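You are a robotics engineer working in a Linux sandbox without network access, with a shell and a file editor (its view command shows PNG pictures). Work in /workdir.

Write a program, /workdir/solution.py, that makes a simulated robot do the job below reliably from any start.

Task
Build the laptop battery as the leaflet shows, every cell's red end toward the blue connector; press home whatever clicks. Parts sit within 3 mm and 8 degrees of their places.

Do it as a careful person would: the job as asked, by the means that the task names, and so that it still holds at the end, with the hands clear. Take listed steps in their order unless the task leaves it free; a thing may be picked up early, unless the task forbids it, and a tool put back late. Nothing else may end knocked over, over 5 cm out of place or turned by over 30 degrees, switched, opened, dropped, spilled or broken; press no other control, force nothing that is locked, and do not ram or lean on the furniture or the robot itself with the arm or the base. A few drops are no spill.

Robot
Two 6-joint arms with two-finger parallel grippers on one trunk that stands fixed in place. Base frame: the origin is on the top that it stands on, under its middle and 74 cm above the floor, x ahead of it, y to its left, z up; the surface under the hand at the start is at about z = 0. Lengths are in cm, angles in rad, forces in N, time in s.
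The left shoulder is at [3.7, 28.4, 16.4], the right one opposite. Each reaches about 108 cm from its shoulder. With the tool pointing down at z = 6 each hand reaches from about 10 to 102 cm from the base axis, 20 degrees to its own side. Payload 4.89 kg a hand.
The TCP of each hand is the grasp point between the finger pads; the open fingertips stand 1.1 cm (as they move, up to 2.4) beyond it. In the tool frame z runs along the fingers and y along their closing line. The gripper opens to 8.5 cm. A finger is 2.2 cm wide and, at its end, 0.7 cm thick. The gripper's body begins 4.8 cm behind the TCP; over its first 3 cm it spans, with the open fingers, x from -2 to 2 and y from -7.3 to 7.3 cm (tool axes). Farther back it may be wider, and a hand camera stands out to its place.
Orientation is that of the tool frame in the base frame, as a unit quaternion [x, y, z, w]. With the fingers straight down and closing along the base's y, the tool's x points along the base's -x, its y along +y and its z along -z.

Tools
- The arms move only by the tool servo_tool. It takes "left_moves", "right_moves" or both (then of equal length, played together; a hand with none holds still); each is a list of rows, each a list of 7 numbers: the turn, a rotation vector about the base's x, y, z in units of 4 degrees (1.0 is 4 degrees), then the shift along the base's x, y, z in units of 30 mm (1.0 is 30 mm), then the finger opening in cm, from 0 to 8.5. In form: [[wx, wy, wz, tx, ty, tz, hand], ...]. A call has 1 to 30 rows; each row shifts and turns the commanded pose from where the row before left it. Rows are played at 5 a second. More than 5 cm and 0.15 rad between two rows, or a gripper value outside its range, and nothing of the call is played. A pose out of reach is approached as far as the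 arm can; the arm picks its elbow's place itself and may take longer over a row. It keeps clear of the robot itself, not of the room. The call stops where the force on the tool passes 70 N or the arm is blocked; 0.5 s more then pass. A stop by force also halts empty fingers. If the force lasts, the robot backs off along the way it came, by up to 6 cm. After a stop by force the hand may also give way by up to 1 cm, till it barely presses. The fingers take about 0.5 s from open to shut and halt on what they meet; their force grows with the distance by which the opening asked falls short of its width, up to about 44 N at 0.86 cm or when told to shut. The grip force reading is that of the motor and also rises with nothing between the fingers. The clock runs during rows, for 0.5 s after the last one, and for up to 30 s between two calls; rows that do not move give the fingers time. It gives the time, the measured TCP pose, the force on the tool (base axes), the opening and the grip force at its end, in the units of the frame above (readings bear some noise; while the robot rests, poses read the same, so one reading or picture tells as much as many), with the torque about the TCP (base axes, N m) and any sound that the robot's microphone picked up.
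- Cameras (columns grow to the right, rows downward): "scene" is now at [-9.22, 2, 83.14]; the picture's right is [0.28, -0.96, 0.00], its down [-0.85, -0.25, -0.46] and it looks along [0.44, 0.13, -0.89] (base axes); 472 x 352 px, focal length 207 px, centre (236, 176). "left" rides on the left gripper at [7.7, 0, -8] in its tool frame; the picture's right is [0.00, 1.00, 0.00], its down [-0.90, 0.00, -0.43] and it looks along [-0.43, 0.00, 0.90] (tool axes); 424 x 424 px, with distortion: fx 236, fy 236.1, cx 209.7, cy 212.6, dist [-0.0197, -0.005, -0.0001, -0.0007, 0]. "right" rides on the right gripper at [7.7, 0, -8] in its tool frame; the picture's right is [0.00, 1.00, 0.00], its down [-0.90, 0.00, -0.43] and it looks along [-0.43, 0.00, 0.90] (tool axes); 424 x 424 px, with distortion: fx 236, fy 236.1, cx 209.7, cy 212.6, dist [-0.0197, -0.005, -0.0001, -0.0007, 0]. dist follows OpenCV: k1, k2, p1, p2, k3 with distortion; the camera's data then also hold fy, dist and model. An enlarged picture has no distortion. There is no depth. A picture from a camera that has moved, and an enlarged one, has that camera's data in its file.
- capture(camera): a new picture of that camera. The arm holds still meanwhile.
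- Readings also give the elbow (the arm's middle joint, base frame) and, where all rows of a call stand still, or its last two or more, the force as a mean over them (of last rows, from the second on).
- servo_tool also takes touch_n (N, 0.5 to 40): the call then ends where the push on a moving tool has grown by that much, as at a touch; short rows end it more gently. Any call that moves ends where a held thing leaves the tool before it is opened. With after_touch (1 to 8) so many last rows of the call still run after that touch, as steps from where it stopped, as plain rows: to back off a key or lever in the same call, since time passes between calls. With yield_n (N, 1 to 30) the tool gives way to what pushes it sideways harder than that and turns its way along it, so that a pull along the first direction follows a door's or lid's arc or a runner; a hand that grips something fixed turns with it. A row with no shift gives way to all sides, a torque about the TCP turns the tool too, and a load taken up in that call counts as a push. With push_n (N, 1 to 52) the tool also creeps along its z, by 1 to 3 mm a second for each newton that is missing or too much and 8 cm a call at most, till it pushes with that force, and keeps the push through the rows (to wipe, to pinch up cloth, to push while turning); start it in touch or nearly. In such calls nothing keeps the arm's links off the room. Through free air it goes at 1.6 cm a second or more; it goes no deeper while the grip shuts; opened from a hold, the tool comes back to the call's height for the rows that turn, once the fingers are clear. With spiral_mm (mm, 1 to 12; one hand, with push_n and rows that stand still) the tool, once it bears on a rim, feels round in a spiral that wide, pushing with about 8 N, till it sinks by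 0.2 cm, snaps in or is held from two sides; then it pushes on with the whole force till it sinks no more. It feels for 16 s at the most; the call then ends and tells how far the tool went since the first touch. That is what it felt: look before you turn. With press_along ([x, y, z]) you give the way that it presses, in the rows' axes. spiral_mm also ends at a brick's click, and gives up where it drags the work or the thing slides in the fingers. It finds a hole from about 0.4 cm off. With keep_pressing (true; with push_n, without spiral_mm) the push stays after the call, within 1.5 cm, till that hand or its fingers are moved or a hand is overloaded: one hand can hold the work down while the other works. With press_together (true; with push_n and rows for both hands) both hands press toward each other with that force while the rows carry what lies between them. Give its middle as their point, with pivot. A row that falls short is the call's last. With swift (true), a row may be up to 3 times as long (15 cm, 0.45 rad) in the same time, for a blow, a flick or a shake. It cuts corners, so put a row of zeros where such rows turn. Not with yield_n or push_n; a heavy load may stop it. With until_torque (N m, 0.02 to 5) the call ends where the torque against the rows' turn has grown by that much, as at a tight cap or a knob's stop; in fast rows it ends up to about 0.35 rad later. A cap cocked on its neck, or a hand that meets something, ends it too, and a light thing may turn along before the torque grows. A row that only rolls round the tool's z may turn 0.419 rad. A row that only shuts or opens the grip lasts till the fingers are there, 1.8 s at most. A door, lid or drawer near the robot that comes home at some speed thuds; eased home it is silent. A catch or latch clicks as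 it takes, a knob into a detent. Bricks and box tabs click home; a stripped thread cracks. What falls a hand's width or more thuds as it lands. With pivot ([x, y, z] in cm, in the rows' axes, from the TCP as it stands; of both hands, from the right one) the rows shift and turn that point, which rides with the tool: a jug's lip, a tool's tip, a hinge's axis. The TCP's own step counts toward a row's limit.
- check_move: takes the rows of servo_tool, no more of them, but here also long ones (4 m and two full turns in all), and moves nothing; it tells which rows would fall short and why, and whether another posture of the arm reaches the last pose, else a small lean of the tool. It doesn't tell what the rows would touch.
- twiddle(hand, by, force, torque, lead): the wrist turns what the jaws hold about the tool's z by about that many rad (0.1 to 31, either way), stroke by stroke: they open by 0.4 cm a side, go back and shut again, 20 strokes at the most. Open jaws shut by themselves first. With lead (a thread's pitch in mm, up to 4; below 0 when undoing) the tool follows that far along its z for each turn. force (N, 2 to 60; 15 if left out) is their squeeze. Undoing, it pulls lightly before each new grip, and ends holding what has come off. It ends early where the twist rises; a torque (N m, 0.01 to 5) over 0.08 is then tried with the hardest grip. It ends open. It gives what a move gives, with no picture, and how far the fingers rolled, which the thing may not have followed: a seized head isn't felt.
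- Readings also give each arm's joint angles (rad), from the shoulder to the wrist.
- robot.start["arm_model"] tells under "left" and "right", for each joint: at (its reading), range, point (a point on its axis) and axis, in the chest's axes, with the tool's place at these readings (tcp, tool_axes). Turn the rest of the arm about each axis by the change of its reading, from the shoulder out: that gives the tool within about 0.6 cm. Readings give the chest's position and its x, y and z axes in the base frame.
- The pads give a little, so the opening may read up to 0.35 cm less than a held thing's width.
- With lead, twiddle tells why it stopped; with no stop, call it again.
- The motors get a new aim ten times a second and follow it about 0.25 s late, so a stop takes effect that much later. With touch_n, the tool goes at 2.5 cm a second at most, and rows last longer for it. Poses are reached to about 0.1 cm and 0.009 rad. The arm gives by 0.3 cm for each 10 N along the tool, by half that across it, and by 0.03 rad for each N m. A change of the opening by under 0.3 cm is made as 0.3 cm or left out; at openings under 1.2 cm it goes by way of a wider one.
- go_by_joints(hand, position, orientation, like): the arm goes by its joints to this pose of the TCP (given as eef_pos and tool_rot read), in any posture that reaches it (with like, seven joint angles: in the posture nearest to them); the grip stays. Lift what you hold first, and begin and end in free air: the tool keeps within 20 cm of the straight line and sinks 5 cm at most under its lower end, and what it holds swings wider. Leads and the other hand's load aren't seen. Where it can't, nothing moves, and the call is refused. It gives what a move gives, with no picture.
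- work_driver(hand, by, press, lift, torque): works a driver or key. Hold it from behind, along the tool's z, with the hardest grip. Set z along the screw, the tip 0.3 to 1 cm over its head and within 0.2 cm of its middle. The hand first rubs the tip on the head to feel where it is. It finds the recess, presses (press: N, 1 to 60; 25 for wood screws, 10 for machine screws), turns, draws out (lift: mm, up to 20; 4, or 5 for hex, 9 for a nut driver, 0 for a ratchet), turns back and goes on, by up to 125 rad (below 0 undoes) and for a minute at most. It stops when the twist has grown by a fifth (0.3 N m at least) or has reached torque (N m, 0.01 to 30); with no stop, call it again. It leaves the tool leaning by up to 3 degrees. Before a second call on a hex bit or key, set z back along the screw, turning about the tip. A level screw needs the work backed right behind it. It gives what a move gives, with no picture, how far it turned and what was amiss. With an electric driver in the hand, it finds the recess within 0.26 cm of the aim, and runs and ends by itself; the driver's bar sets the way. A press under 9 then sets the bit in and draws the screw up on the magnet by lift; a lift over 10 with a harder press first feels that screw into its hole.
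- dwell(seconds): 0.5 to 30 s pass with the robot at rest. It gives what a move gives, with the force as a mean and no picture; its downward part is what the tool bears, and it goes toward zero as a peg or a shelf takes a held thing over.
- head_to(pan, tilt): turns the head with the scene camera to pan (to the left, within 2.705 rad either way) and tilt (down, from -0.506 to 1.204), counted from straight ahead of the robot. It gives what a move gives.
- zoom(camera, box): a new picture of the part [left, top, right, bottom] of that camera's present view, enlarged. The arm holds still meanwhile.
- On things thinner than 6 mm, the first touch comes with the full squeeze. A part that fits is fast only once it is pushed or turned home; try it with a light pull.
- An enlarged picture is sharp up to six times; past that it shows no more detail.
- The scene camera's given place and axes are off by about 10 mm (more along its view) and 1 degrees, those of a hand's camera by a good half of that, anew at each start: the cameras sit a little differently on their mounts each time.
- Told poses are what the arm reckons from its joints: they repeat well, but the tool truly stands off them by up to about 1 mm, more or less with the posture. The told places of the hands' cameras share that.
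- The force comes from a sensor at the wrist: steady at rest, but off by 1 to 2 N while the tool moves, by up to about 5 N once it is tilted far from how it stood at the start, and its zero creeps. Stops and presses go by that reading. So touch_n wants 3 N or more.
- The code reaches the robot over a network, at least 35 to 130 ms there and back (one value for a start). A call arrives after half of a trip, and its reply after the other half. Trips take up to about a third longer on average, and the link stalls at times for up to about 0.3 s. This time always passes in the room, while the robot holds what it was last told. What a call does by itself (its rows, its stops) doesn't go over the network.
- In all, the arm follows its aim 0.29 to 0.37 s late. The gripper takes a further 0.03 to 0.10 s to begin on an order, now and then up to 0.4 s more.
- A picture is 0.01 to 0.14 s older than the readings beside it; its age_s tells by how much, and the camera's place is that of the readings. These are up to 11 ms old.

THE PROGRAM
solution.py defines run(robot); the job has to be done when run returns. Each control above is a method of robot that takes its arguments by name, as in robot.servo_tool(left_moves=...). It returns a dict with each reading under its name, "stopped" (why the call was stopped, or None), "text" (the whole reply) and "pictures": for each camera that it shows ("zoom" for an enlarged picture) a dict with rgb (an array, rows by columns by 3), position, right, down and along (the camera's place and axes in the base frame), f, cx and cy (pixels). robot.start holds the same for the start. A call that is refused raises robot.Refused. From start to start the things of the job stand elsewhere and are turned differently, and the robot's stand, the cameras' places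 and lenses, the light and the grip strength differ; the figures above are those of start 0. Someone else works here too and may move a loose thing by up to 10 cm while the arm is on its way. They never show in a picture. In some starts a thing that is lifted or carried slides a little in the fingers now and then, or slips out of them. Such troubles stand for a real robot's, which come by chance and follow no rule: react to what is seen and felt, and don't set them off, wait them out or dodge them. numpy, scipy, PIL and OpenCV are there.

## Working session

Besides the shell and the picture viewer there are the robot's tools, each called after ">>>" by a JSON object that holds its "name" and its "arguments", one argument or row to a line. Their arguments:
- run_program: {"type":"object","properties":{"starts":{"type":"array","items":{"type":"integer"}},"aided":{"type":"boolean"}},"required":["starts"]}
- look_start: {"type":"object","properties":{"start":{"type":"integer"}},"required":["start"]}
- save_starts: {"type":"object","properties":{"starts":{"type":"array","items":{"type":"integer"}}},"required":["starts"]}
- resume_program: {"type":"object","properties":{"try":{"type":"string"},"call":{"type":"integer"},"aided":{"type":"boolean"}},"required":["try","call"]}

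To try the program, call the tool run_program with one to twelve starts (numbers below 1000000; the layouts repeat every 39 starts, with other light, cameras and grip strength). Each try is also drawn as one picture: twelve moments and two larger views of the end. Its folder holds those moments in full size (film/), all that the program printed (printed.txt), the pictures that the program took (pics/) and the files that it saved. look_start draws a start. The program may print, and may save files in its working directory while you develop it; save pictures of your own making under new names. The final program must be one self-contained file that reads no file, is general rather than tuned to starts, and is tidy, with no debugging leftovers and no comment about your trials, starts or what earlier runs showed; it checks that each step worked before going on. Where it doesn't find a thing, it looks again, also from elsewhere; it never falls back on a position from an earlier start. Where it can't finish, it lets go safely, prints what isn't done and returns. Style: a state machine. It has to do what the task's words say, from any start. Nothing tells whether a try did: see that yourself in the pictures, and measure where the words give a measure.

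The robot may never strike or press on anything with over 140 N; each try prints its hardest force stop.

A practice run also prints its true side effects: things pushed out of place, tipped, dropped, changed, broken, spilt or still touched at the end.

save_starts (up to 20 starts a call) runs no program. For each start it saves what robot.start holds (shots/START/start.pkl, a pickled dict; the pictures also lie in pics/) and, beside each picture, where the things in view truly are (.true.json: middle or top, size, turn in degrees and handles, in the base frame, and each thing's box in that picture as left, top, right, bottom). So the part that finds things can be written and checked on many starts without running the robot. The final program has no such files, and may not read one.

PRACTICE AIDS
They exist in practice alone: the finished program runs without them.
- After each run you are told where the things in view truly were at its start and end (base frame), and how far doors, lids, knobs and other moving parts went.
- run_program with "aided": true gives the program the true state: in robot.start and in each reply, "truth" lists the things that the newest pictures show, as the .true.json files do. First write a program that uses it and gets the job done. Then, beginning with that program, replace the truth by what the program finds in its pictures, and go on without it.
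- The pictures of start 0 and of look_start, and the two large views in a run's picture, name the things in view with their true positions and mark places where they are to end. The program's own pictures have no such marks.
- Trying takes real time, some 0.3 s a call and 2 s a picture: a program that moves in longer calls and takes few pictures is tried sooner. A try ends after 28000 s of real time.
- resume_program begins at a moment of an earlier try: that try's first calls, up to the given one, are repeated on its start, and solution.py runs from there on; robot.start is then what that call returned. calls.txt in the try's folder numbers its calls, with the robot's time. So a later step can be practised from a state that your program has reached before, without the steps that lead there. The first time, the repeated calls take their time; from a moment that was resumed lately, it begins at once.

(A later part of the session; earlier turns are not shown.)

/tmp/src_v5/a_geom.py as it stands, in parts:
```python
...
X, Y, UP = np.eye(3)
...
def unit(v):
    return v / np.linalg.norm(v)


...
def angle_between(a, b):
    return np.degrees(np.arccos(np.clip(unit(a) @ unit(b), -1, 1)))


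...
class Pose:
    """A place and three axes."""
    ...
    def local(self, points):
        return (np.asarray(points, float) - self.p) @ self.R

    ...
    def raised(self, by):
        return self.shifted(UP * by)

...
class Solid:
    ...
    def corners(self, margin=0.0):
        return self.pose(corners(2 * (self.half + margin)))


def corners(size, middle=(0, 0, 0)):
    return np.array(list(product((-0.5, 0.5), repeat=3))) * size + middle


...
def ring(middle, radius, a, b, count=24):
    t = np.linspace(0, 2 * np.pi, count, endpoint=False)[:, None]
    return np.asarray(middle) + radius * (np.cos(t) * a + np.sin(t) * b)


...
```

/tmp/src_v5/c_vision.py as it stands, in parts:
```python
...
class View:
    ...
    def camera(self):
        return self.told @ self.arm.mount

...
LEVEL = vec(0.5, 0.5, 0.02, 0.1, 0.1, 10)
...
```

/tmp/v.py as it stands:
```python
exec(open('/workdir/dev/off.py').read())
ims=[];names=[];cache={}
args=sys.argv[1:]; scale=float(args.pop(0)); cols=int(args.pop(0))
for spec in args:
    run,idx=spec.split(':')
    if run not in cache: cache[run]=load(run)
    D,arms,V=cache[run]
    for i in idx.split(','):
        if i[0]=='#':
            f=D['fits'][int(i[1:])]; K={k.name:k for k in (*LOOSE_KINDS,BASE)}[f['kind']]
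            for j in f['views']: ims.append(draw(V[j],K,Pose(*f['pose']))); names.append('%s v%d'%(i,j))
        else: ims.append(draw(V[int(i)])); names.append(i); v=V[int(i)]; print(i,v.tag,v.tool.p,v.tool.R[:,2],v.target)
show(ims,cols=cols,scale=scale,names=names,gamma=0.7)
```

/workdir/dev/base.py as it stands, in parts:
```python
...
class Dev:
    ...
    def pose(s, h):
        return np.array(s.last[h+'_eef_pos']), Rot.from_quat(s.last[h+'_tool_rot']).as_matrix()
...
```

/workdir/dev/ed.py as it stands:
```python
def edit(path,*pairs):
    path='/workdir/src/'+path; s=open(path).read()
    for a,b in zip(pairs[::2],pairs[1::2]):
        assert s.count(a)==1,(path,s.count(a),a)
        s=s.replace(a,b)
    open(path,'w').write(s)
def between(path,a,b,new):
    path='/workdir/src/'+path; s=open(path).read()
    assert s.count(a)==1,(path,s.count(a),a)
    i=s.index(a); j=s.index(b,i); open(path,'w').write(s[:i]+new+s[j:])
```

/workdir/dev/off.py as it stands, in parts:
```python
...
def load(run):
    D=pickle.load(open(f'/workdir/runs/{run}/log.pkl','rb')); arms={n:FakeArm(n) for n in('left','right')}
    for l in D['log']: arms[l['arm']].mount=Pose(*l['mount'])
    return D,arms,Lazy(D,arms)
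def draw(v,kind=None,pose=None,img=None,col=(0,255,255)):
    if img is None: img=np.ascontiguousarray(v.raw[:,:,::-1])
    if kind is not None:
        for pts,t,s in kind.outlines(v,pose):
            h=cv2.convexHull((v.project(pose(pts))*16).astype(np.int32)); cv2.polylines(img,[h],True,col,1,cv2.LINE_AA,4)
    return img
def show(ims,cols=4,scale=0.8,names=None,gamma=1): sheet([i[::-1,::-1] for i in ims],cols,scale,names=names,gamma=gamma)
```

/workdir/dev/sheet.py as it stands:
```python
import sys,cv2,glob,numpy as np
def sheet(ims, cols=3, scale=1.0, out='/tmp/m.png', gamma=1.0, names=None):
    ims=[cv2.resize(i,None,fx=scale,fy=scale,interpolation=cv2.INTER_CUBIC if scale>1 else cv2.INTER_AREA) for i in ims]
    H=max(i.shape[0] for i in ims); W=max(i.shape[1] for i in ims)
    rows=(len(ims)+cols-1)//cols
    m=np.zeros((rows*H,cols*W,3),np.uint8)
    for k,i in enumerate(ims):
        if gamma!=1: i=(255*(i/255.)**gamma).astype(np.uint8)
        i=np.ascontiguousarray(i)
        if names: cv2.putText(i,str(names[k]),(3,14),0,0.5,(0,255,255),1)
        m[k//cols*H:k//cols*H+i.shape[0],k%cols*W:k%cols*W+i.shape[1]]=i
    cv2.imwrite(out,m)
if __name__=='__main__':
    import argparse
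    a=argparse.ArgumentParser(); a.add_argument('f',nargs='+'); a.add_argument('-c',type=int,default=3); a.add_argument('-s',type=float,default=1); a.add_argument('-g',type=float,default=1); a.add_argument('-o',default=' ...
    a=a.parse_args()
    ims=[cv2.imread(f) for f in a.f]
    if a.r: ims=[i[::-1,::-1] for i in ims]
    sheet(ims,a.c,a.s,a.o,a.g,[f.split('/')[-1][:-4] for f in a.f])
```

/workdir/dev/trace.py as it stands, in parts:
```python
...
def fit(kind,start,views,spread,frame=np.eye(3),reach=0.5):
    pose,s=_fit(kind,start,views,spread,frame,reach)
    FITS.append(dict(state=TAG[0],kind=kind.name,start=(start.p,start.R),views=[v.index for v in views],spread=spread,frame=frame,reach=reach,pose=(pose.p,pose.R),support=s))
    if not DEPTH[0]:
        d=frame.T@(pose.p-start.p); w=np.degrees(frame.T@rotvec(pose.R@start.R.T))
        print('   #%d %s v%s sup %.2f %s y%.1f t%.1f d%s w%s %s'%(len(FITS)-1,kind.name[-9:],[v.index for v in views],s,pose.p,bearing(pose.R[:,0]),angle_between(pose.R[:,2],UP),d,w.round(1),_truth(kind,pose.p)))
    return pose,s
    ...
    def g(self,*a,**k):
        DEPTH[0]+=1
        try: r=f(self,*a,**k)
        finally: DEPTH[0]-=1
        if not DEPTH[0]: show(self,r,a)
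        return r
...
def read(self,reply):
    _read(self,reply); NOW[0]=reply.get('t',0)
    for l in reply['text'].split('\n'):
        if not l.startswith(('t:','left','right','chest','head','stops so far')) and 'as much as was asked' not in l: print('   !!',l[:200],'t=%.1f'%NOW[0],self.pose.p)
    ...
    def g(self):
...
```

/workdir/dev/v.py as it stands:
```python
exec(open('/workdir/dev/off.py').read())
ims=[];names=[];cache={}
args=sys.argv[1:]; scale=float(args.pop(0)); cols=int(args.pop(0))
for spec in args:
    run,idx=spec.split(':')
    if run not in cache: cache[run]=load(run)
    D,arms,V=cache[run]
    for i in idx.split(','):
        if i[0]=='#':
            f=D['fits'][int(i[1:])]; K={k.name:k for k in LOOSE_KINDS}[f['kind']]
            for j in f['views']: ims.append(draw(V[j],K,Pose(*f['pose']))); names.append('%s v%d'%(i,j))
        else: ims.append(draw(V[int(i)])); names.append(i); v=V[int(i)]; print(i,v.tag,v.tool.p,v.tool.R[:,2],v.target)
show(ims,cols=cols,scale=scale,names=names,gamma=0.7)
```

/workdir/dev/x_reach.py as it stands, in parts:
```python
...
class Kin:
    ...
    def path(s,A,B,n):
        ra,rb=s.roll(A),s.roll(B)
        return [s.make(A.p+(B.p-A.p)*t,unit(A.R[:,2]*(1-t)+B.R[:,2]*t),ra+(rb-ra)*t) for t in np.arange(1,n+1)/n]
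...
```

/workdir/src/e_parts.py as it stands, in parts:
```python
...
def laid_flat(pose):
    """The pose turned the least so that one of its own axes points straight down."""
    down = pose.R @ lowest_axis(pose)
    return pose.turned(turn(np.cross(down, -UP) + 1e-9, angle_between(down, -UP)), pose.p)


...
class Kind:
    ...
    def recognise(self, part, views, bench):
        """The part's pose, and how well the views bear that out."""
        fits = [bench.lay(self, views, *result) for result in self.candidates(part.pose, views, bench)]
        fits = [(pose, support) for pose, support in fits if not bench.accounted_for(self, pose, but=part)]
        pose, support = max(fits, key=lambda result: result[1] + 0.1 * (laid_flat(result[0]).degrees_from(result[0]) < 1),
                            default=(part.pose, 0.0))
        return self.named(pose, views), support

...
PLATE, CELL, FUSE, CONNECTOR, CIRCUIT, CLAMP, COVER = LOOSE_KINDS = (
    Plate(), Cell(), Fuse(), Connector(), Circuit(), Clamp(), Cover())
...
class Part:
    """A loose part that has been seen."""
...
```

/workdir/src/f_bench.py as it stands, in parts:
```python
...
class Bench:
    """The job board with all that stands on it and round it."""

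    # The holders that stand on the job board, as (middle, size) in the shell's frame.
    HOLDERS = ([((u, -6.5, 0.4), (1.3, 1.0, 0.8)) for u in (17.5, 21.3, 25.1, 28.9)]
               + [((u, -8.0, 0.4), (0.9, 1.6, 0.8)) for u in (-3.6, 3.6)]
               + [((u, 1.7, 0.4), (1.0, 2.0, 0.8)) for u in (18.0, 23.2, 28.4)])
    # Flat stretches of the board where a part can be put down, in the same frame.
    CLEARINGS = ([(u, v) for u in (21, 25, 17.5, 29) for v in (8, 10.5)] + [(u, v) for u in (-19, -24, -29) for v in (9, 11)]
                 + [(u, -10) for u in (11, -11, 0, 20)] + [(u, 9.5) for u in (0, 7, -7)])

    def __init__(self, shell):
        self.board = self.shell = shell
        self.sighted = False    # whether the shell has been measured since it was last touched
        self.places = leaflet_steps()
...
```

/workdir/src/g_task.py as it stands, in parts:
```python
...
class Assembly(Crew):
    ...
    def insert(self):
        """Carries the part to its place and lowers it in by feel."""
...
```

View /tmp/m.png

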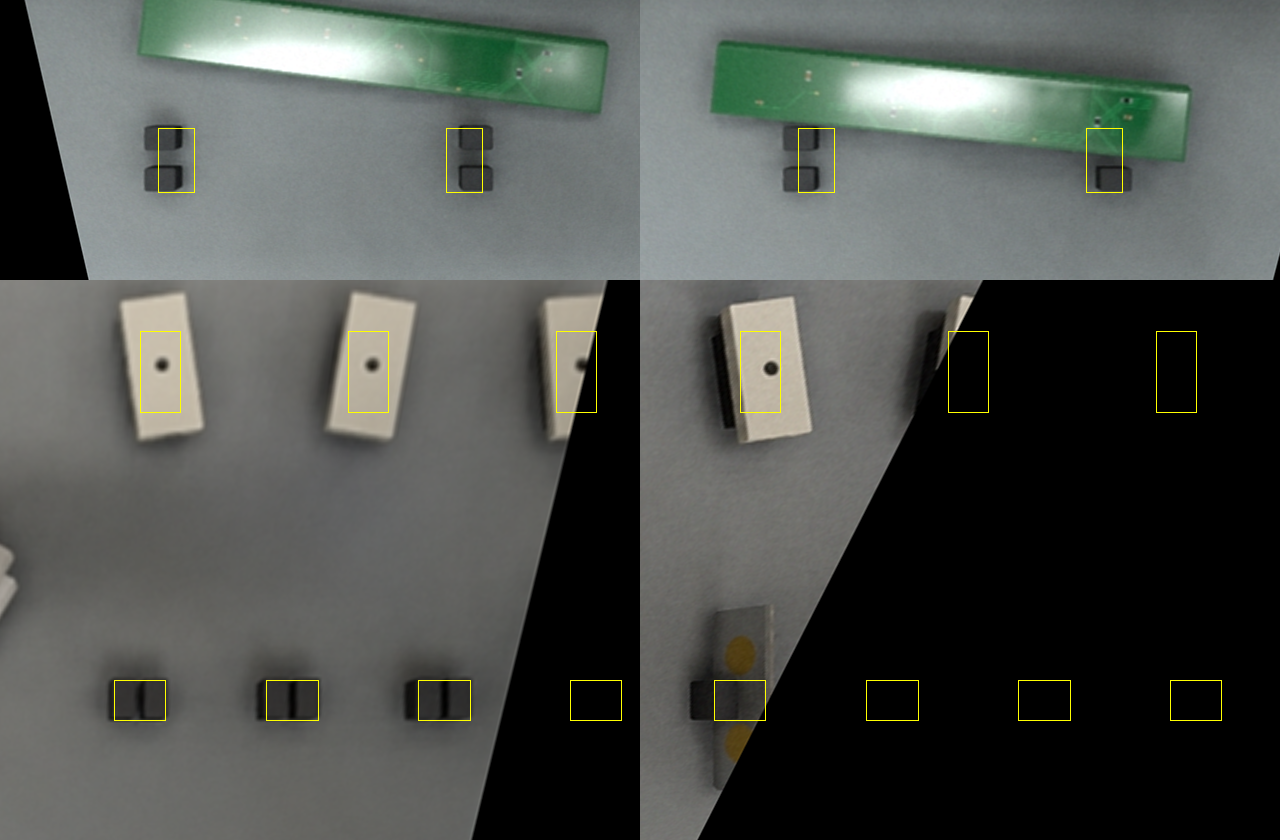

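```bash
cd /workdir; python3 - <<'E'
import sys; sys.path.insert(0,'dev')
from ed import *
edit('f_bench.py',"(1.3, 1.0, 0.8)) for u in (17.5,","(1.5, 1.0, 0.8)) for u in (17.5,","(0.9, 1.6, 0.8)) for u in (-3.6, 3.6)]","(0.9, 1.7, 0.8)) for u in (-4, 4)]","((u, 1.7, 0.4), (1.0, 2.0, 0.8))","((u, 1.7, 0.4), (1.2, 2.5, 0.8))")
E
awk '/FORCE INVERT/{n++} n==1' runs/027_start89/trace.txt | grep -v "take_in\|^   #\|shell v" | head -150 | cut -c1-170
```

```text
FORCE INVERT
[examine] t=1927 call=1615 cell clamp [-5.78 -0.25]
   recognise ell clamp v[292, 293] #658 sup 0.91 [31.53 -7.43  1.99] y98.3 t0.0 R2[0. 0. 1.] T[31.5, -7.5, 2.0] y-82 t0
   plan right roll cost 3.0 open 4.50 roll 93 z[-0.1   0.71 -0.69] 1.0s
[pick] t=1932 call=1622 
   take w 3.40 (3.40) F [-0.2  1.2  1.5]
[set_aside] t=1945 call=1629 
   feel (4,) touch left [ 0.01 -0.06  0.38] F [-0.2  1.1  0.1] w 3.4 
[examine] t=1964 call=1653 cell clamp [-5.78 -0.25]
   recognise ell clamp v[296, 297] #666 sup 0.82 [19.05 -9.42  1.3 ] y-178.9 t16.3 R2[ 0.28 -0.    0.96] T[19.0, -9.5, 1.2] y-179 t180
   plan right move cost 10.0 open 4.00 roll -44 z[-0.  0. -1.] grounded 0.8s
[pick] t=1974 call=1662 
   feel (4,) touch left [0.05 0.01 0.22] F [0.  0.3 1. ] w 3.96 
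   take w 3.40 (3.40) F [-1.3 -0.2  6.2]
[set_aside] t=1986 call=1670 
   feel (4,) touch left [-0.06  0.01  0.21] F [-0.5  0.3  1.4] w 3.4 
[examine] t=1998 call=1678 cell clamp [-5.78 -0.25]
   recognise ell clamp v[300, 301] #675 sup 0.81 [19.72 -0.35  1.3 ] y179.8 t16.3 R2[0.28 0.   0.96] T[19.7, -0.4, 1.2] y180 t180
   plan right move cost 10.0 open 4.00 roll -54 z[-0. -0. -1.] grounded 1.0s
[pick] t=2001 call=1685 
   feel (4,) touch left [-0.02  0.04  0.2 ] F [-0.5  0.1  1.4] w 3.99 
   take w 3.40 (3.40) F [-1.3 -0.6  6.1]
[set_aside] t=2013 call=1693 
   feel (4,) touch left [ 0.06 -0.01  0.19] F [-0.5 -0.1  1.2] w 3.4 
[examine] t=2026 call=1701 cell clamp [-5.78 -0.25]
   recognise ell clamp v[304, 305] #684 sup 0.79 [37.82 -6.93  1.32] y179.7 t15.9 R2[0.27 0.   0.96] T[37.8, -7.0, 1.2] y180 t180
   plan right None 0.3s
   recognise ell clamp v[306, 307] #692 sup 0.80 [37.83 -6.95  1.33] y179.9 t16.2 R2[ 0.28 -0.01  0.96] T[37.8, -7.0, 1.2] y180 t180
   plan left move cost 10.0 open 4.00 roll 43 z[ 0.    0.01 -1.  ] grounded 0.9s
[pick] t=2042 call=1720 
   feel (4,) touch left [ 0.05 -0.03  0.32] F [-0.2  0.   0.6] w 4.03 
   take w 3.40 (3.40) F [-0.3 -1.3  3.8]
[set_aside] t=2054 call=1728 
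   feel (4,) touch left [-0.01 -0.03  0.34] F [ 0.4 -0.6  1.1] w 3.4 
[examine] t=2067 call=1736 cell clamp [-5.78 -0.25]
   recognise ell clamp v[310, 311] #701 sup 0.81 [19.72 -0.37  1.32] y179.9 t16.2 R2[0.28 0.   0.96] T[19.7, -0.4, 1.2] y180 t180
   plan right move cost 10.0 open 4.00 roll -54 z[-0. -0. -1.] grounded 0.8s
[pick] t=2078 call=1747 
   feel (4,) touch left [-0.01 -0.01  0.2 ] F [-1.   0.6  1.1] w 4.03 
   take w 3.40 (3.40) F [-1.6  2.4  4.5]
[set_aside] t=2090 call=1755 
   feel (4,) touch left [0.05 0.02 0.21] F [-0.3  0.2  1. ] w 3.4 
[examine] t=2103 call=1763 cell clamp [-5.78 -0.25]
   recognise ell clamp v[314, 315] #710 sup 0.81 [37.83 -6.9   1.32] y179.5 t15.9 R2[0.27 0.01 0.96] T[37.8, -7.0, 1.2] y180 t180
   plan right move cost 10.0 open 4.00 roll -31 z[-0.   -0.01 -1.  ] grounded 0.8s
[pick] t=2106 call=1770 
   feel (4,) touch left [0.03 0.03 0.17] F [-0.3  0.1  1. ] w 4.03 
   take w 3.40 (3.40) F [-1.2  1.4  5. ]
[set_aside] t=2118 call=1778 
   feel (4,) touch left [-0.04  0.11  0.19] F [-0.4  0.1  1.2] w 3.4 
[examine] t=2131 call=1786 cell clamp [-5.78 -0.25]
   recognise ell clamp v[318, 319] #720 sup 0.78 [19.72 -0.25  1.35] y179.6 t16.3 R2[0.28 0.01 0.96] T[19.7, -0.3, 1.2] y180 t180
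   plan right None 0.3s
   recognise ell clamp v[320, 321] #728 sup 0.84 [19.72 -0.29  1.3 ] y-179.9 t16.7 R2[ 0.29 -0.01  0.96] T[19.7, -0.3, 1.2] y180 t180
   plan left move cost 10.0 open 4.00 roll 54 z[ 0.    0.01 -1.  ] grounded 0.9s
[pick] t=2145 call=1802 
   feel (4,) touch left [ 0.07 -0.02  0.3 ] F [0.5 0.  0.8] w 3.96 
   take w 3.40 (3.40) F [ 0.1 -1.5  3.6]
[set_aside] t=2157 call=1810 
   feel (4,) touch left [0.04 0.04 0.27] F [ 0.4 -0.1  0.9] w 3.4 
[examine] t=2171 call=1818 cell clamp [-5.78 -0.25]
   recognise ell clamp v[324, 325] #730 sup 0.26 [42.33 27.9   3.15] y-89.8 t52.4 R2[-0.03 -0.79  0.61] T[38.9, 34.6, 1.2] y180 t180
The cell clamp is not where it was expected.
[examine] t=2174 call=1824 cell clamp [-5.78 -0.25]
   recognise ell clamp v[326, 327] #742 sup 0.95 [ 31.53 -12.61   2.  ] y80.1 t0.0 R2[-0.  0.  1.] T[31.5, -12.7, 2.0] y-100 t0
   plan right fit cost 0.0 open 2.70 roll -38 z[-0.  0. -1.] 0.8s
[pick] t=2182 call=1833 
   take w 1.58 (1.60) F [-0.5  0.1  0.8]
[insert] t=2194 call=1842 
   HOLD ell clamp truth-expected (tool axes) [-0.02  0.04 -0.01] tilt 2; taken [ 0.05  0.03 -0.03]
   feel (8,) touch left [-0.    0.01  0.59] F [-1.1 -0.5  2. ] w 1.58  in shell [-0.02 -0.    0.17]
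[press] t=2209 call=1852 
   feel (5,) touch left [-0.01  0.    0.81] F [-0.2  0.1  2. ] w 0.0 
   !! heard: snap t=2217.0 [29.63 16.42  5.72]
   push snaps 1 F [-5.5 -2.9 19.8] dz -0.18
   feel (5,) touch left [ 0.   -0.06  0.68] F [-0.6  0.   1.2] w 0.0 
   heights [-0.02] snapped True
[check] t=2223 call=1862 
[examine] t=2223 call=1862 cell clamp [ 1.08 -0.25]
   recognise ell clamp v[332, 333] #754 sup 0.83 [38.94 34.67  1.25] y-1.0 t16.3 R2[-0.28 -0.01  0.96] T[38.9, 34.6, 1.2] y180 t180
   plan left move cost 10.0 open 4.50 roll -12 z[-0.   -0.01 -1.  ] grounded 0.5s
[pick] t=2236 call=1877 
   feel (4,) touch left [0.04 0.02 0.28] F [ 0.5 -0.7  0.7] w 4.52 
   take w 3.40 (3.40) F [ 1.5 -0.1  5.1]
[set_aside] t=2247 call=1885 
   feel (4,) touch left [-0.01 -0.04  0.32] F [ 0.2 -0.3  1.1] w 3.4 
[examine] t=2259 call=1893 cell clamp [ 1.08 -0.25]
   recognise ell clamp v[336, 337] #763 sup 0.84 [38.84 29.52  1.27] y-1.0 t16.4 R2[-0.28 -0.01  0.96] T[38.8, 29.5, 1.2] y180 t180
   plan left move cost 10.0 open 4.00 roll -2 z[-0.   -0.01 -1.  ] grounded 0.8s
[pick] t=2262 call=1900 
   feel (4,) touch left [-0.04 -0.01  0.32] F [ 0.2 -0.5  1.1] w 3.99 
   take w 3.40 (3.40) F [-0.5  0.4  5.1]
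[set_aside] t=2274 call=1908 
   feel (4,) touch left [0.05 0.04 0.31] F [ 0.5 -0.5  0.6] w 3.4 
[examine] t=2285 call=1916 cell clamp [ 1.08 -0.25]
   recognise ell clamp v[340, 341] #772 sup 0.86 [38.89 34.58  1.24] y-0.7 t16.4 R2[-0.28 -0.01  0.96] T[38.8, 34.5, 1.2] y180 t180
   plan left move cost 10.0 open 4.50 roll -11 z[-0.   -0.01 -1.  ] grounded 0.9s
[pick] t=2288 call=1923 
   feel (4,) touch left [-0.    0.04  0.32] F [ 0.2 -0.6  1. ] w 4.52 
   take w 3.40 (3.40) F [ 0.8 -0.4  2.9]
[set_aside] t=2300 call=1931 
   feel (4,) touch left [-0.    0.04  0.31] F [ 0.4 -0.2  0.7] w 3.4 
[examine] t=2311 call=1939 cell clamp [ 1.08 -0.25]
   recognise ell clamp v[344, 345] #781 sup 0.86 [38.83 29.72  1.28] y-0.5 t16.3 R2[-0.28 -0.01  0.96] T[38.8, 29.7, 1.2] y-180 t180
   plan left move cost 10.0 open 4.00 roll -2 z[-0.   -0.01 -1.  ] grounded 0.9s
[pick] t=2314 call=1946 
   feel (4,) touch left [ 0.06 -0.1   0.27] F [ 0.3 -0.1  0.7] w 4.09 
   take w 3.40 (3.40) F [-1.1  0.7  6.5]
[set_aside] t=2326 call=1954 
   feel (4,) touch left [-0.01  0.04  0.25] F [ 0.4 -0.5  0.9] w 3.4 
[examine] t=2337 call=1962 cell clamp [ 1.08 -0.25]
   recognise ell clamp v[348, 349] #791 sup 0.85 [38.87 34.61  1.24] y-0.7 t16.3 R2[-0.28 -0.01  0.96] T[38.8, 34.6, 1.2] y-180 t180
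   plan left move cost 10.0 open 4.50 roll -11 z[-0.   -0.01 -1.  ] grounded 0.9s
[pick] t=2340 call=1969 
   feel (4,) touch left [ 0.07 -0.    0.32] F [ 0.6 -0.7  1.1] w 4.52 
   take w 3.40 (3.40) F [-3.1 -1.9 10.3]
[set_aside] t=2352 call=1977 
   feel (4,) touch left [-0.01  0.04  0.29] F [ 0.6 -0.8  0.8] w 3.4 
[examine] t=2364 call=1985 cell clamp [ 1.08 -0.25]
   recognise ell clamp v[352, 353] #801 sup 0.84 [38.84 29.63  1.29] y-1.3 t16.4 R2[-0.28 -0.01  0.96] T[38.8, 29.6, 1.2] y180 t180
   plan left move cost 10.0 open 4.00 roll -3 z[-0.   -0.01 -1.  ] grounded 0.8s
[pick] t=2367 call=1992 
   feel (4,) touch left [0.01 0.04 0.33] F [ 0.2 -0.7  0.9] w 4.09 
   take w 3.40 (3.40) F [-0.8  1.2  5. ]
[set_aside] t=2378 call=2000 
   feel (4,) touch left [-0.02 -0.03  0.29] F [ 0.9 -0.5  0.8] w 3.4 
[examine] t=2390 call=2008 cell clamp [ 1.08 -0.25]
   recognise ell clamp v[356, 357] #810 sup 0.84 [38.84 34.49  1.3 ] y-0.4 t16.4 R2[-0.28 -0.    0.96] T[38.8, 34.4, 1.2] y-180 t180
   plan left move cost 10.0 open 4.00 roll -11 z[-0. -0. -1.] grounded 0.8s
[pick] t=2393 call=2015 
   feel (4,) touch left [-0.03  0.02  0.29] F [ 0.5 -0.7  0.7] w 4.03 
   take w 3.40 (3.40) F [-0.1 -0.5  3.9]
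[set_aside] t=2405 call=2023 
   feel (4,) touch left [ 0.04 -0.03  0.3 ] F [ 0.2 -0.5  1.5] w 3.4 
[examine] t=2416 call=2031 cell clamp [ 1.08 -0.25]
   recognise ell clamp v[360, 361] #819 sup 0.86 [38.9  29.52  1.29] y-0.5 t16.4 R2[-0.28 -0.    0.96] T[38.8, 29.5, 1.2] y180 t180
   plan left move cost 10.0 open 4.00 roll -2 z[-0. -0. -1.] grounded 0.8s
[pick] t=2420 call=2038 
   feel (4,) touch left [ 0.05 -0.02  0.27] F [ 0.5 -0.5  0.8] w 4.03 
   take w 3.40 (3.40) F [ 0.1 -1.8  4.2]
[set_aside] t=2431 call=2046 
   feel (4,) touch left [-0.01  0.    0.3 ] F [ 0.8 -0.4  1.2] w 3.4 
[examine] t=2443 call=2054 cell clamp [ 1.08 -0.25]
   recognise ell clamp v[364, 365] #828 sup 0.83 [38.84 34.58  1.3 ] y-0.9 t16.4 R2[-0.28 -0.01  0.96] T[38.8, 34.5, 1.2] y180 t180
   plan left move cost 10.0 open 4.00 roll -11 z[-0.   -0.01 -1.  ] grounded 0.8s
[pick] t=2446 call=2061 
   feel (4,) touch left [ 0.   -0.01  0.29] F [ 0.1 -0.7  1.2] w 3.99 
   take w 3.40 (3.40) F [-0.7  1.3  5.1]
[set_aside] t=2457 call=2069 
   feel (4,) touch left [0.04 0.02 0.28] F [ 0.4 -0.5  1. ] w 3.4 
```

```bash
cd /workdir; cat > /tmp/k1.py <<'E'
exec(open('/workdir/dev/off.py').read())
D,arms,V=load('027_start89'); ims=[]
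for n in (666,675,754,763):
    f=D['fits'][n]; vs=[V[i] for i in f['views']]
    best=max((g for g in D['fits'] if g['views']==f['views'] and g['kind']=='cell clamp'),key=lambda g:g['support']); p=Pose(*best['pose'])
    flat=laid_flat(p); q,s=fit(CLAMP,flat.raised(1.2-p.p[2]),vs,LEVEL,reach=0.3)
    print(n,'%.2f'%best['support'],p.p,p.R[2],'level %.2f'%s,q.p)
    ims+=[draw(v,CLAMP,q) for v in vs]
show(ims,4,0.9)
E
python3 /tmp/k1.py
```

```text
666 0.82 [19.05 -9.42  1.3 ] [ 0.28 -0.    0.96] level 0.82 [19.03 -9.41  1.18]
675 0.81 [19.72 -0.35  1.3 ] [0.28 0.   0.96] level 0.83 [19.7  -0.35  1.15]
754 0.83 [38.94 34.67  1.25] [-0.28 -0.01  0.96] level 0.59 [38.91 34.66  1.17]
763 0.84 [38.84 29.52  1.27] [-0.28 -0.01  0.96] level 0.68 [38.81 29.51  1.15]
```

View /tmp/m.png

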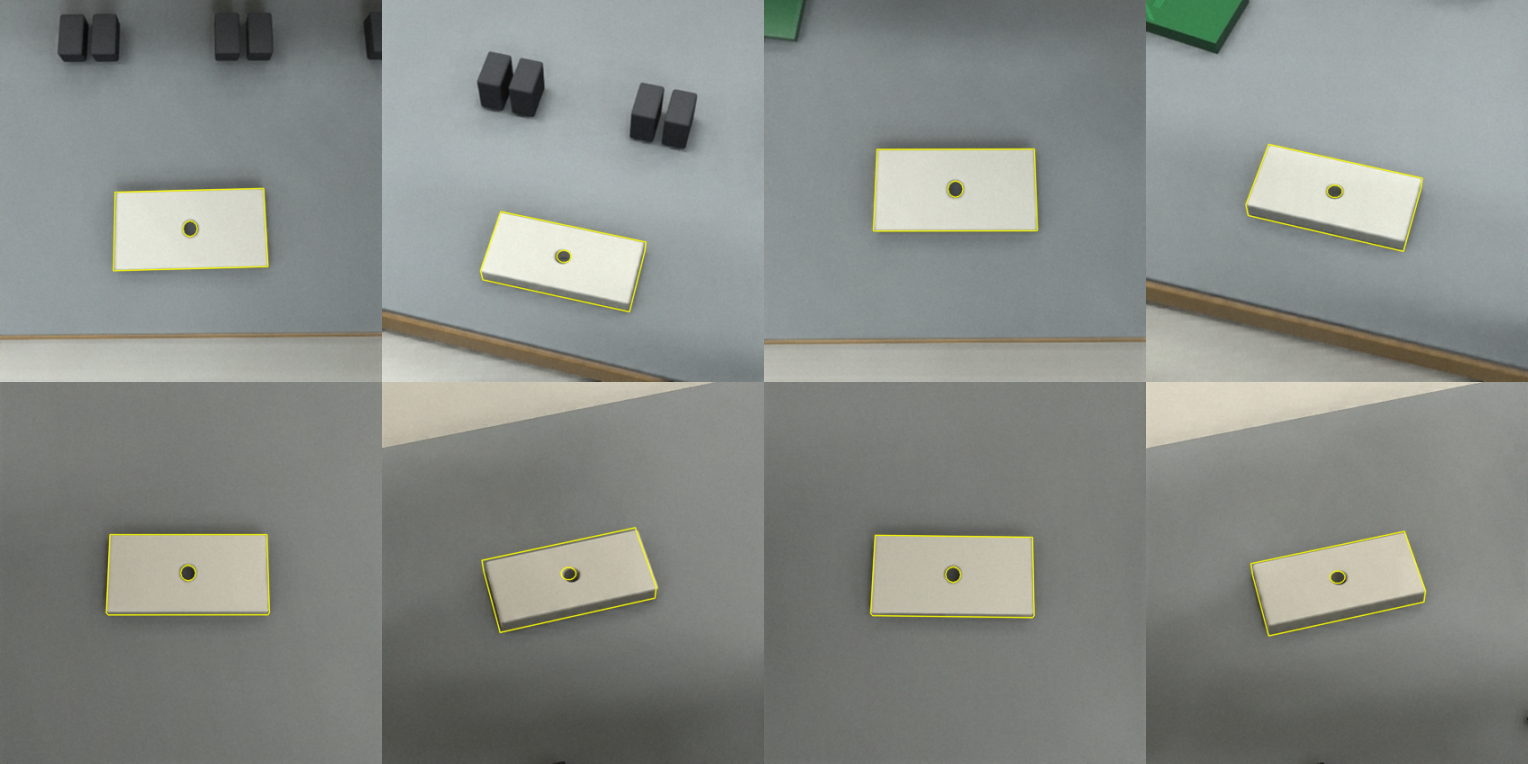

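```bash
cd /workdir; cat > /tmp/k2.py <<'E'
exec(open('/workdir/dev/off.py').read())
import gc
class C2(Clamp):
    def outlines(self, view, pose):
        facing = unit(pose.local(view.camera.p))
        lit = [corners(self.size * (1 - axis), axis * np.sign(axis @ pose.R[2]) * self.size / 2) for axis in np.eye(3) if abs(axis @ pose.R[2]) > 0.45]
        hole = [(ring((0, 0, 0.2 * np.sign(facing[2])), 0.16, X, Y, 12), "bright", -1)] if abs(facing[2]) > 0.4 else []
        return [(np.vstack(lit), "bright", 1)] + hole
K=C2()
for run in sys.argv[1:]:
    D,arms,V=load(run); seen=set()
    sh=[f for f in D['fits'] if f['kind']=='lower shell' and f['pose']]
    for f in D['fits']:
        if f['kind']=='cell clamp' and f['state']=='examine' and len(f['views'])>=2 and tuple(f['views']) not in seen:
            seen.add(tuple(f['views']))
            if len(seen)>7: break
            vs=[V[i] for i in f['views']]; st=Pose(*f['start'])
            T=[t for v in vs for t in v.truth if 'clamp' in t['name']]
            t=min(T,key=lambda t:np.linalg.norm(t['centre']-st.p)) if T else None
            b=Bench(Pose(*sh[0]['pose'])); out=[]
            for k in (CLAMP,K):
                old=CLAMP; CLAMP=k
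                part=Part(k,st); p,s=k.recognise(part,vs,b); CLAMP=old
                out.append('%.2f %s t%4.1f'%(s,p.p-(t['centre'] if t else 0),angle_between(p.R[:,2],UP)))
            print(run[-7:],f['views'],t and (t['centre'],t['tilt']),' | '.join(out),flush=True)
    del D,V; gc.collect()
E
python3 /tmp/k2.py 027_start89 027_start83 027_start80 027_start54 027_start45 027_start58 025_start44 025_start47 025_start50 024_start43 024_start9 024_start3
```

```text
start89 [292, 293] ([31.5, -7.5, 2.0], 0) 0.91 [ 0.03  0.07 -0.01] t 0.0 | 0.96 [ 0.02  0.07 -0.03] t 0.0
start89 [296, 297] ([19.0, -9.5, 1.2], 180) 0.82 [0.05 0.08 0.1 ] t16.3 | 0.96 [ 0.02  0.09 -0.04] t 0.0
start89 [300, 301] ([19.7, -0.4, 1.2], 180) 0.81 [0.02 0.05 0.1 ] t16.3 | 0.99 [ 0.    0.05 -0.06] t 0.0
start89 [304, 305] ([37.8, -7.0, 1.2], 180) 0.79 [0.02 0.07 0.12] t15.9 | 0.99 [-0.01  0.07 -0.03] t 0.0
start89 [306, 307] ([37.8, -7.0, 1.2], 180) 0.80 [0.03 0.05 0.13] t16.2 | 0.97 [ 0.01  0.05 -0.03] t 0.0
start89 [310, 311] ([19.7, -0.4, 1.2], 180) 0.81 [0.02 0.03 0.12] t16.2 | 0.99 [ 0.    0.03 -0.04] t 0.0
start89 [314, 315] ([37.8, -7.0, 1.2], 180) 0.81 [0.03 0.1  0.12] t15.9 | 0.99 [ 0.    0.09 -0.04] t 0.0
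start83 [303, 304] ([36.5, -7.5, 2.0], 0) 0.13 [-6.15 16.39  0.07] t 0.0 | 0.15 [-6.15 16.39  0.07] t 0.0
start83 [305, 306] ([36.5, -7.5, 2.0], 0) 0.52 [11.36 12.37  1.68] t68.4 | 0.45 [11.1  12.36  1.97] t10.7
start83 [308, 309] ([36.5, -7.5, 2.0], 0) 0.61 [11.28 12.37  1.94] t71.9 | 0.36 [ 9.1  14.32  0.84] t44.4
start83 [311, 312] ([36.5, -7.5, 2.0], 0) 0.60 [11.26 12.37  1.98] t72.0 | 0.48 [ 9.29 14.5   0.51] t 0.9
start83 [314, 315] ([36.5, -7.5, 2.0], 0) 0.92 [0.06 0.01 0.06] t 0.0 | 0.97 [0.04 0.   0.04] t 0.0
start83 [320, 321] ([36.5, -12.7, 2.0], 0) 0.10 [13.3  10.28 -0.73] t 0.0 | 0.14 [13.45  9.58 -0.73] t 0.0
start83 [322, 323] ([36.5, -12.7, 2.0], 0) 0.94 [0.07 0.01 0.06] t 0.0 | 0.95 [0.05 0.02 0.04] t 0.0
start80 [200, 201] None 0.13 [25.31  4.29  2.01] t 0.0 | 0.15 [25.31  4.29  2.01] t 0.0
start80 [202, 203] ([31.5, -12.5, 2.0], 0) 0.90 [-0.04  0.04 -0.  ] t 0.0 | 0.98 [-0.05  0.04 -0.02] t 0.0
start80 [208, 209] ([31.5, -17.7, 2.0], 0) 0.93 [-0.    0.02 -0.  ] t 0.0 | 0.98 [-0.01  0.03 -0.02] t 0.0
start80 [214, 215] ([31.5, -22.9, 2.0], 0) 0.91 [-0.02  0.05  0.  ] t 0.0 | 0.98 [-0.03  0.05 -0.01] t 0.0
start54 [170, 171] ([36.5, -2.5, 2.0], 0) 0.93 [-0.07 -0.03  0.05] t 0.0 | 0.96 [-0.09 -0.03  0.03] t 0.0
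start54 [176, 177] ([36.5, -7.7, 2.0], 0) 0.91 [-0.08 -0.01  0.05] t 0.0 | 0.96 [-0.08 -0.01  0.05] t 0.0
start54 [182, 183] ([36.5, -12.9, 2.0], 0) 0.86 [-0.06  0.02  0.05] t 0.0 | 0.88 [-0.07  0.02  0.03] t 0.0
start45 [134, 135] ([36.5, -7.5, 2.0], 0) 0.92 [0.08 0.06 0.01] t 0.0 | 0.96 [ 0.06  0.07 -0.  ] t 0.0
start45 [140, 141] ([36.5, -12.7, 2.0], 0) 0.89 [0.06 0.06 0.01] t 0.0 | 0.95 [ 0.05  0.06 -0.01] t 0.0
start45 [146, 147] ([36.5, -17.9, 2.0], 0) 0.92 [0.08 0.06 0.01] t 0.0 | 0.96 [ 0.06  0.06 -0.  ] t 0.0
start58 [137, 138] None 0.14 [25.44  3.8   2.02] t 0.0 | 0.15 [25.44  3.97  2.02] t 0.0
start58 [139, 140] ([31.5, -12.5, 2.0], 0) 0.94 [0.   0.05 0.01] t 0.0 | 0.98 [-0.    0.05 -0.  ] t 0.0
start58 [145, 146] ([31.5, -17.7, 2.0], 0) 0.95 [-0.01  0.06  0.01] t 0.0 | 0.98 [-0.02  0.06 -0.  ] t 0.0
start58 [151, 152] ([31.5, -22.9, 2.0], 0) 0.93 [-0.    0.05  0.01] t 0.0 | 0.98 [-0.01  0.06  0.  ] t 0.0
start44 [299, 300] ([36.5, -7.5, 2.0], 0) 0.94 [ 0.01 -0.09  0.02] t 0.0 | 0.97 [ 0.   -0.09  0.  ] t 0.0
start44 [302, 303] ([36.5, -12.7, 2.0], 0) 0.92 [ 0.01 -0.08  0.02] t 0.0 | 0.98 [ 0.   -0.08  0.01] t 0.0
start44 [308, 309] ([36.5, -17.9, 2.0], 0) 0.93 [ 0.01 -0.06  0.02] t 0.0 | 0.96 [ 0.01 -0.06  0.01] t 0.0
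start44 [314, 315] ([34.6, 9.4, 3.2], 0) 0.95 [ 0.04 -0.06  0.07] t 1.4 | 0.85 [ 0.05 -0.06 -0.09] t 6.3
start44 [318, 319] ([36.5, -7.5, 2.0], 0) 0.89 [-0.   -0.07  0.02] t 0.0 | 0.95 [-0.01 -0.07 -0.  ] t 0.0
start44 [321, 322] ([36.5, -7.5, 2.0], 0) 0.94 [-0.02 -0.1   0.01] t 0.0 | 0.98 [-0.03 -0.1  -0.01] t 0.0
start44 [324, 325] ([36.4, -7.4, 2.0], 0) 0.92 [-0.   -0.12  0.02] t 0.0 | 0.98 [-0.   -0.12  0.01] t 0.0
start47 [180, 181] ([36.5, -7.5, 2.0], 0) 0.96 [0.06 0.06 0.03] t 0.0 | 0.98 [0.05 0.06 0.02] t 0.0
start47 [183, 184] ([36.5, -12.7, 2.0], 0) 0.92 [0.05 0.05 0.03] t 0.0 | 0.98 [0.04 0.04 0.01] t 0.0
start47 [189, 190] ([36.5, -17.9, 2.0], 0) 0.95 [0.04 0.04 0.04] t 0.0 | 0.98 [0.04 0.04 0.04] t 0.0
start47 [195, 196] ([36.6, -7.5, 2.0], 0) 0.92 [0.06 0.04 0.04] t 0.0 | 0.97 [0.05 0.04 0.02] t 0.0
start47 [198, 199] ([36.5, -7.5, 2.0], 0) 0.96 [0.06 0.   0.02] t 0.0 | 0.99 [0.06 0.   0.01] t 0.0
start47 [201, 202] ([36.5, -7.5, 2.0], 0) 0.90 [ 0.06 -0.01  0.06] t 0.0 | 0.95 [ 0.06 -0.01  0.05] t 0.0
start47 [204, 205] ([36.6, -7.5, 2.0], 0) 0.93 [0.08 0.03 0.04] t 0.0 | 0.99 [0.08 0.03 0.04] t 0.0
start50 [381, 382] ([31.5, -7.5, 2.0], 0) 0.23 [-7.3  17.28  1.78] t35.3 | 0.13 [-7.36 17.68  1.5 ] t46.7
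start50 [398, 399] ([31.5, -7.5, 2.0], 0) 0.83 [ 0.01 -0.08 -0.02] t 0.0 | 0.89 [ 0.   -0.07 -0.03] t 0.0
start50 [401, 402] ([31.5, -7.6, 2.0], 0) 0.03 [12.18 33.67 -0.01] t 0.0 | 0.04 [12.29 33.55 -0.81] t 0.0
start50 [403, 404] ([31.5, -12.7, 2.0], 0) 0.95 [ 0.02 -0.07 -0.03] t 0.0 | 0.95 [ 0.01 -0.07 -0.05] t 0.0
start50 [409, 410] ([31.5, -17.9, 2.0], 0) 0.92 [ 0.01 -0.08 -0.02] t 0.0 | 0.97 [-0.   -0.08 -0.03] t 0.0
start50 [415, 416] ([31.5, -7.5, 2.0], 0) 0.87 [-0.   -0.13 -0.02] t 0.0 | 0.93 [-0.01 -0.13 -0.05] t 0.0
start50 [418, 419] ([31.4, -7.6, 2.0], 0) 0.94 [ 0.06 -0.06 -0.04] t 0.0 | 0.98 [ 0.04 -0.06 -0.06] t 0.0
start43 [198, 199] ([36.5, -7.5, 2.0], 0) 0.13 [-6.3  15.87  0.05] t 0.0 | 0.15 [-6.3  15.87  0.05] t 0.0
start43 [200, 201] ([36.5, -7.5, 2.0], 0) 0.90 [-0.    0.    0.03] t 0.0 | 0.93 [-0.02  0.    0.02] t 0.0
start43 [205, 206] ([29.5, 16.2, 1.2], 0) 0.88 [0.04 0.03 0.04] t 0.0 | 0.69 [0.17 0.03 0.1 ] t40.2
start43 [211, 212] ([36.5, -12.7, 2.0], 0) 0.91 [0.01 0.   0.04] t 0.0 | 0.99 [-0.01  0.    0.03] t 0.0
start43 [217, 218] ([36.5, -17.9, 2.0], 0) 0.92 [0.01 0.   0.04] t 0.0 | 0.97 [-0.   -0.    0.04] t 0.0
_start9 [162, 163] None 0.19 [25.86  5.17  3.13] t 9.4 | 0.37 [25.9   5.17  3.09] t20.2
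_start9 [164, 165] ([31.5, -12.5, 2.0], 0) 0.93 [-0.    0.04  0.07] t 0.0 | 0.94 [-0.01  0.04  0.06] t 0.0
_start9 [170, 171] ([31.5, -17.7, 2.0], 0) 0.92 [-0.01  0.05  0.08] t 0.0 | 0.97 [-0.02  0.05  0.07] t 0.0
_start9 [175, 176] ([24.4, 5.1, 1.2], 180) 0.02 [ 5.02 -1.41  1.53] t47.0 | 0.02 [ 4.97 -1.42  1.5 ] t46.3
_start9 [179, 180] ([24.4, 5.1, 1.2], 180) 0.83 [-0.03  0.08  0.06] t 0.0 | 0.95 [-0.04  0.07  0.05] t 0.0
_start9 [185, 186] ([29.7, 4.6, 3.2], 180) 0.95 [-0.02  0.01  0.14] t 1.0 | 0.89 [-0.01  0.02 -0.01] t 6.0
_start9 [193, 194] ([29.7, 4.5, 3.2], 180) 0.88 [0.01 0.06 0.26] t 6.0 | 0.92 [0.   0.05 0.09] t 2.4
_start3 [207, 208] ([36.5, -7.5, 2.0], 0) 0.89 [0.08 0.01 0.02] t 0.0 | 0.89 [0.08 0.01 0.01] t 0.0
_start3 [213, 214] ([36.5, -12.7, 2.0], 0) 0.94 [0.09 0.02 0.03] t 0.0 | 0.98 [0.08 0.02 0.03] t 0.0
_start3 [218, 219] ([29.5, 9.4, 1.2], 0) 0.88 [0.13 0.04 0.02] t 0.0 | 0.95 [ 0.12  0.04 -0.01] t 0.0
_start3 [224, 225] ([36.5, -17.9, 2.0], 0) 0.86 [0.08 0.05 0.02] t 0.0 | 0.82 [0.08 0.05 0.02] t 0.0
```

```bash
cd /workdir; python3 dev/v.py 0.9 4 024_start43:205,206 025_start44:314,315 024_start9:185,186 027_start83:308,309 027_start80:200,201 024_start9:162,163 >/dev/null
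```

```text
(no output)
```

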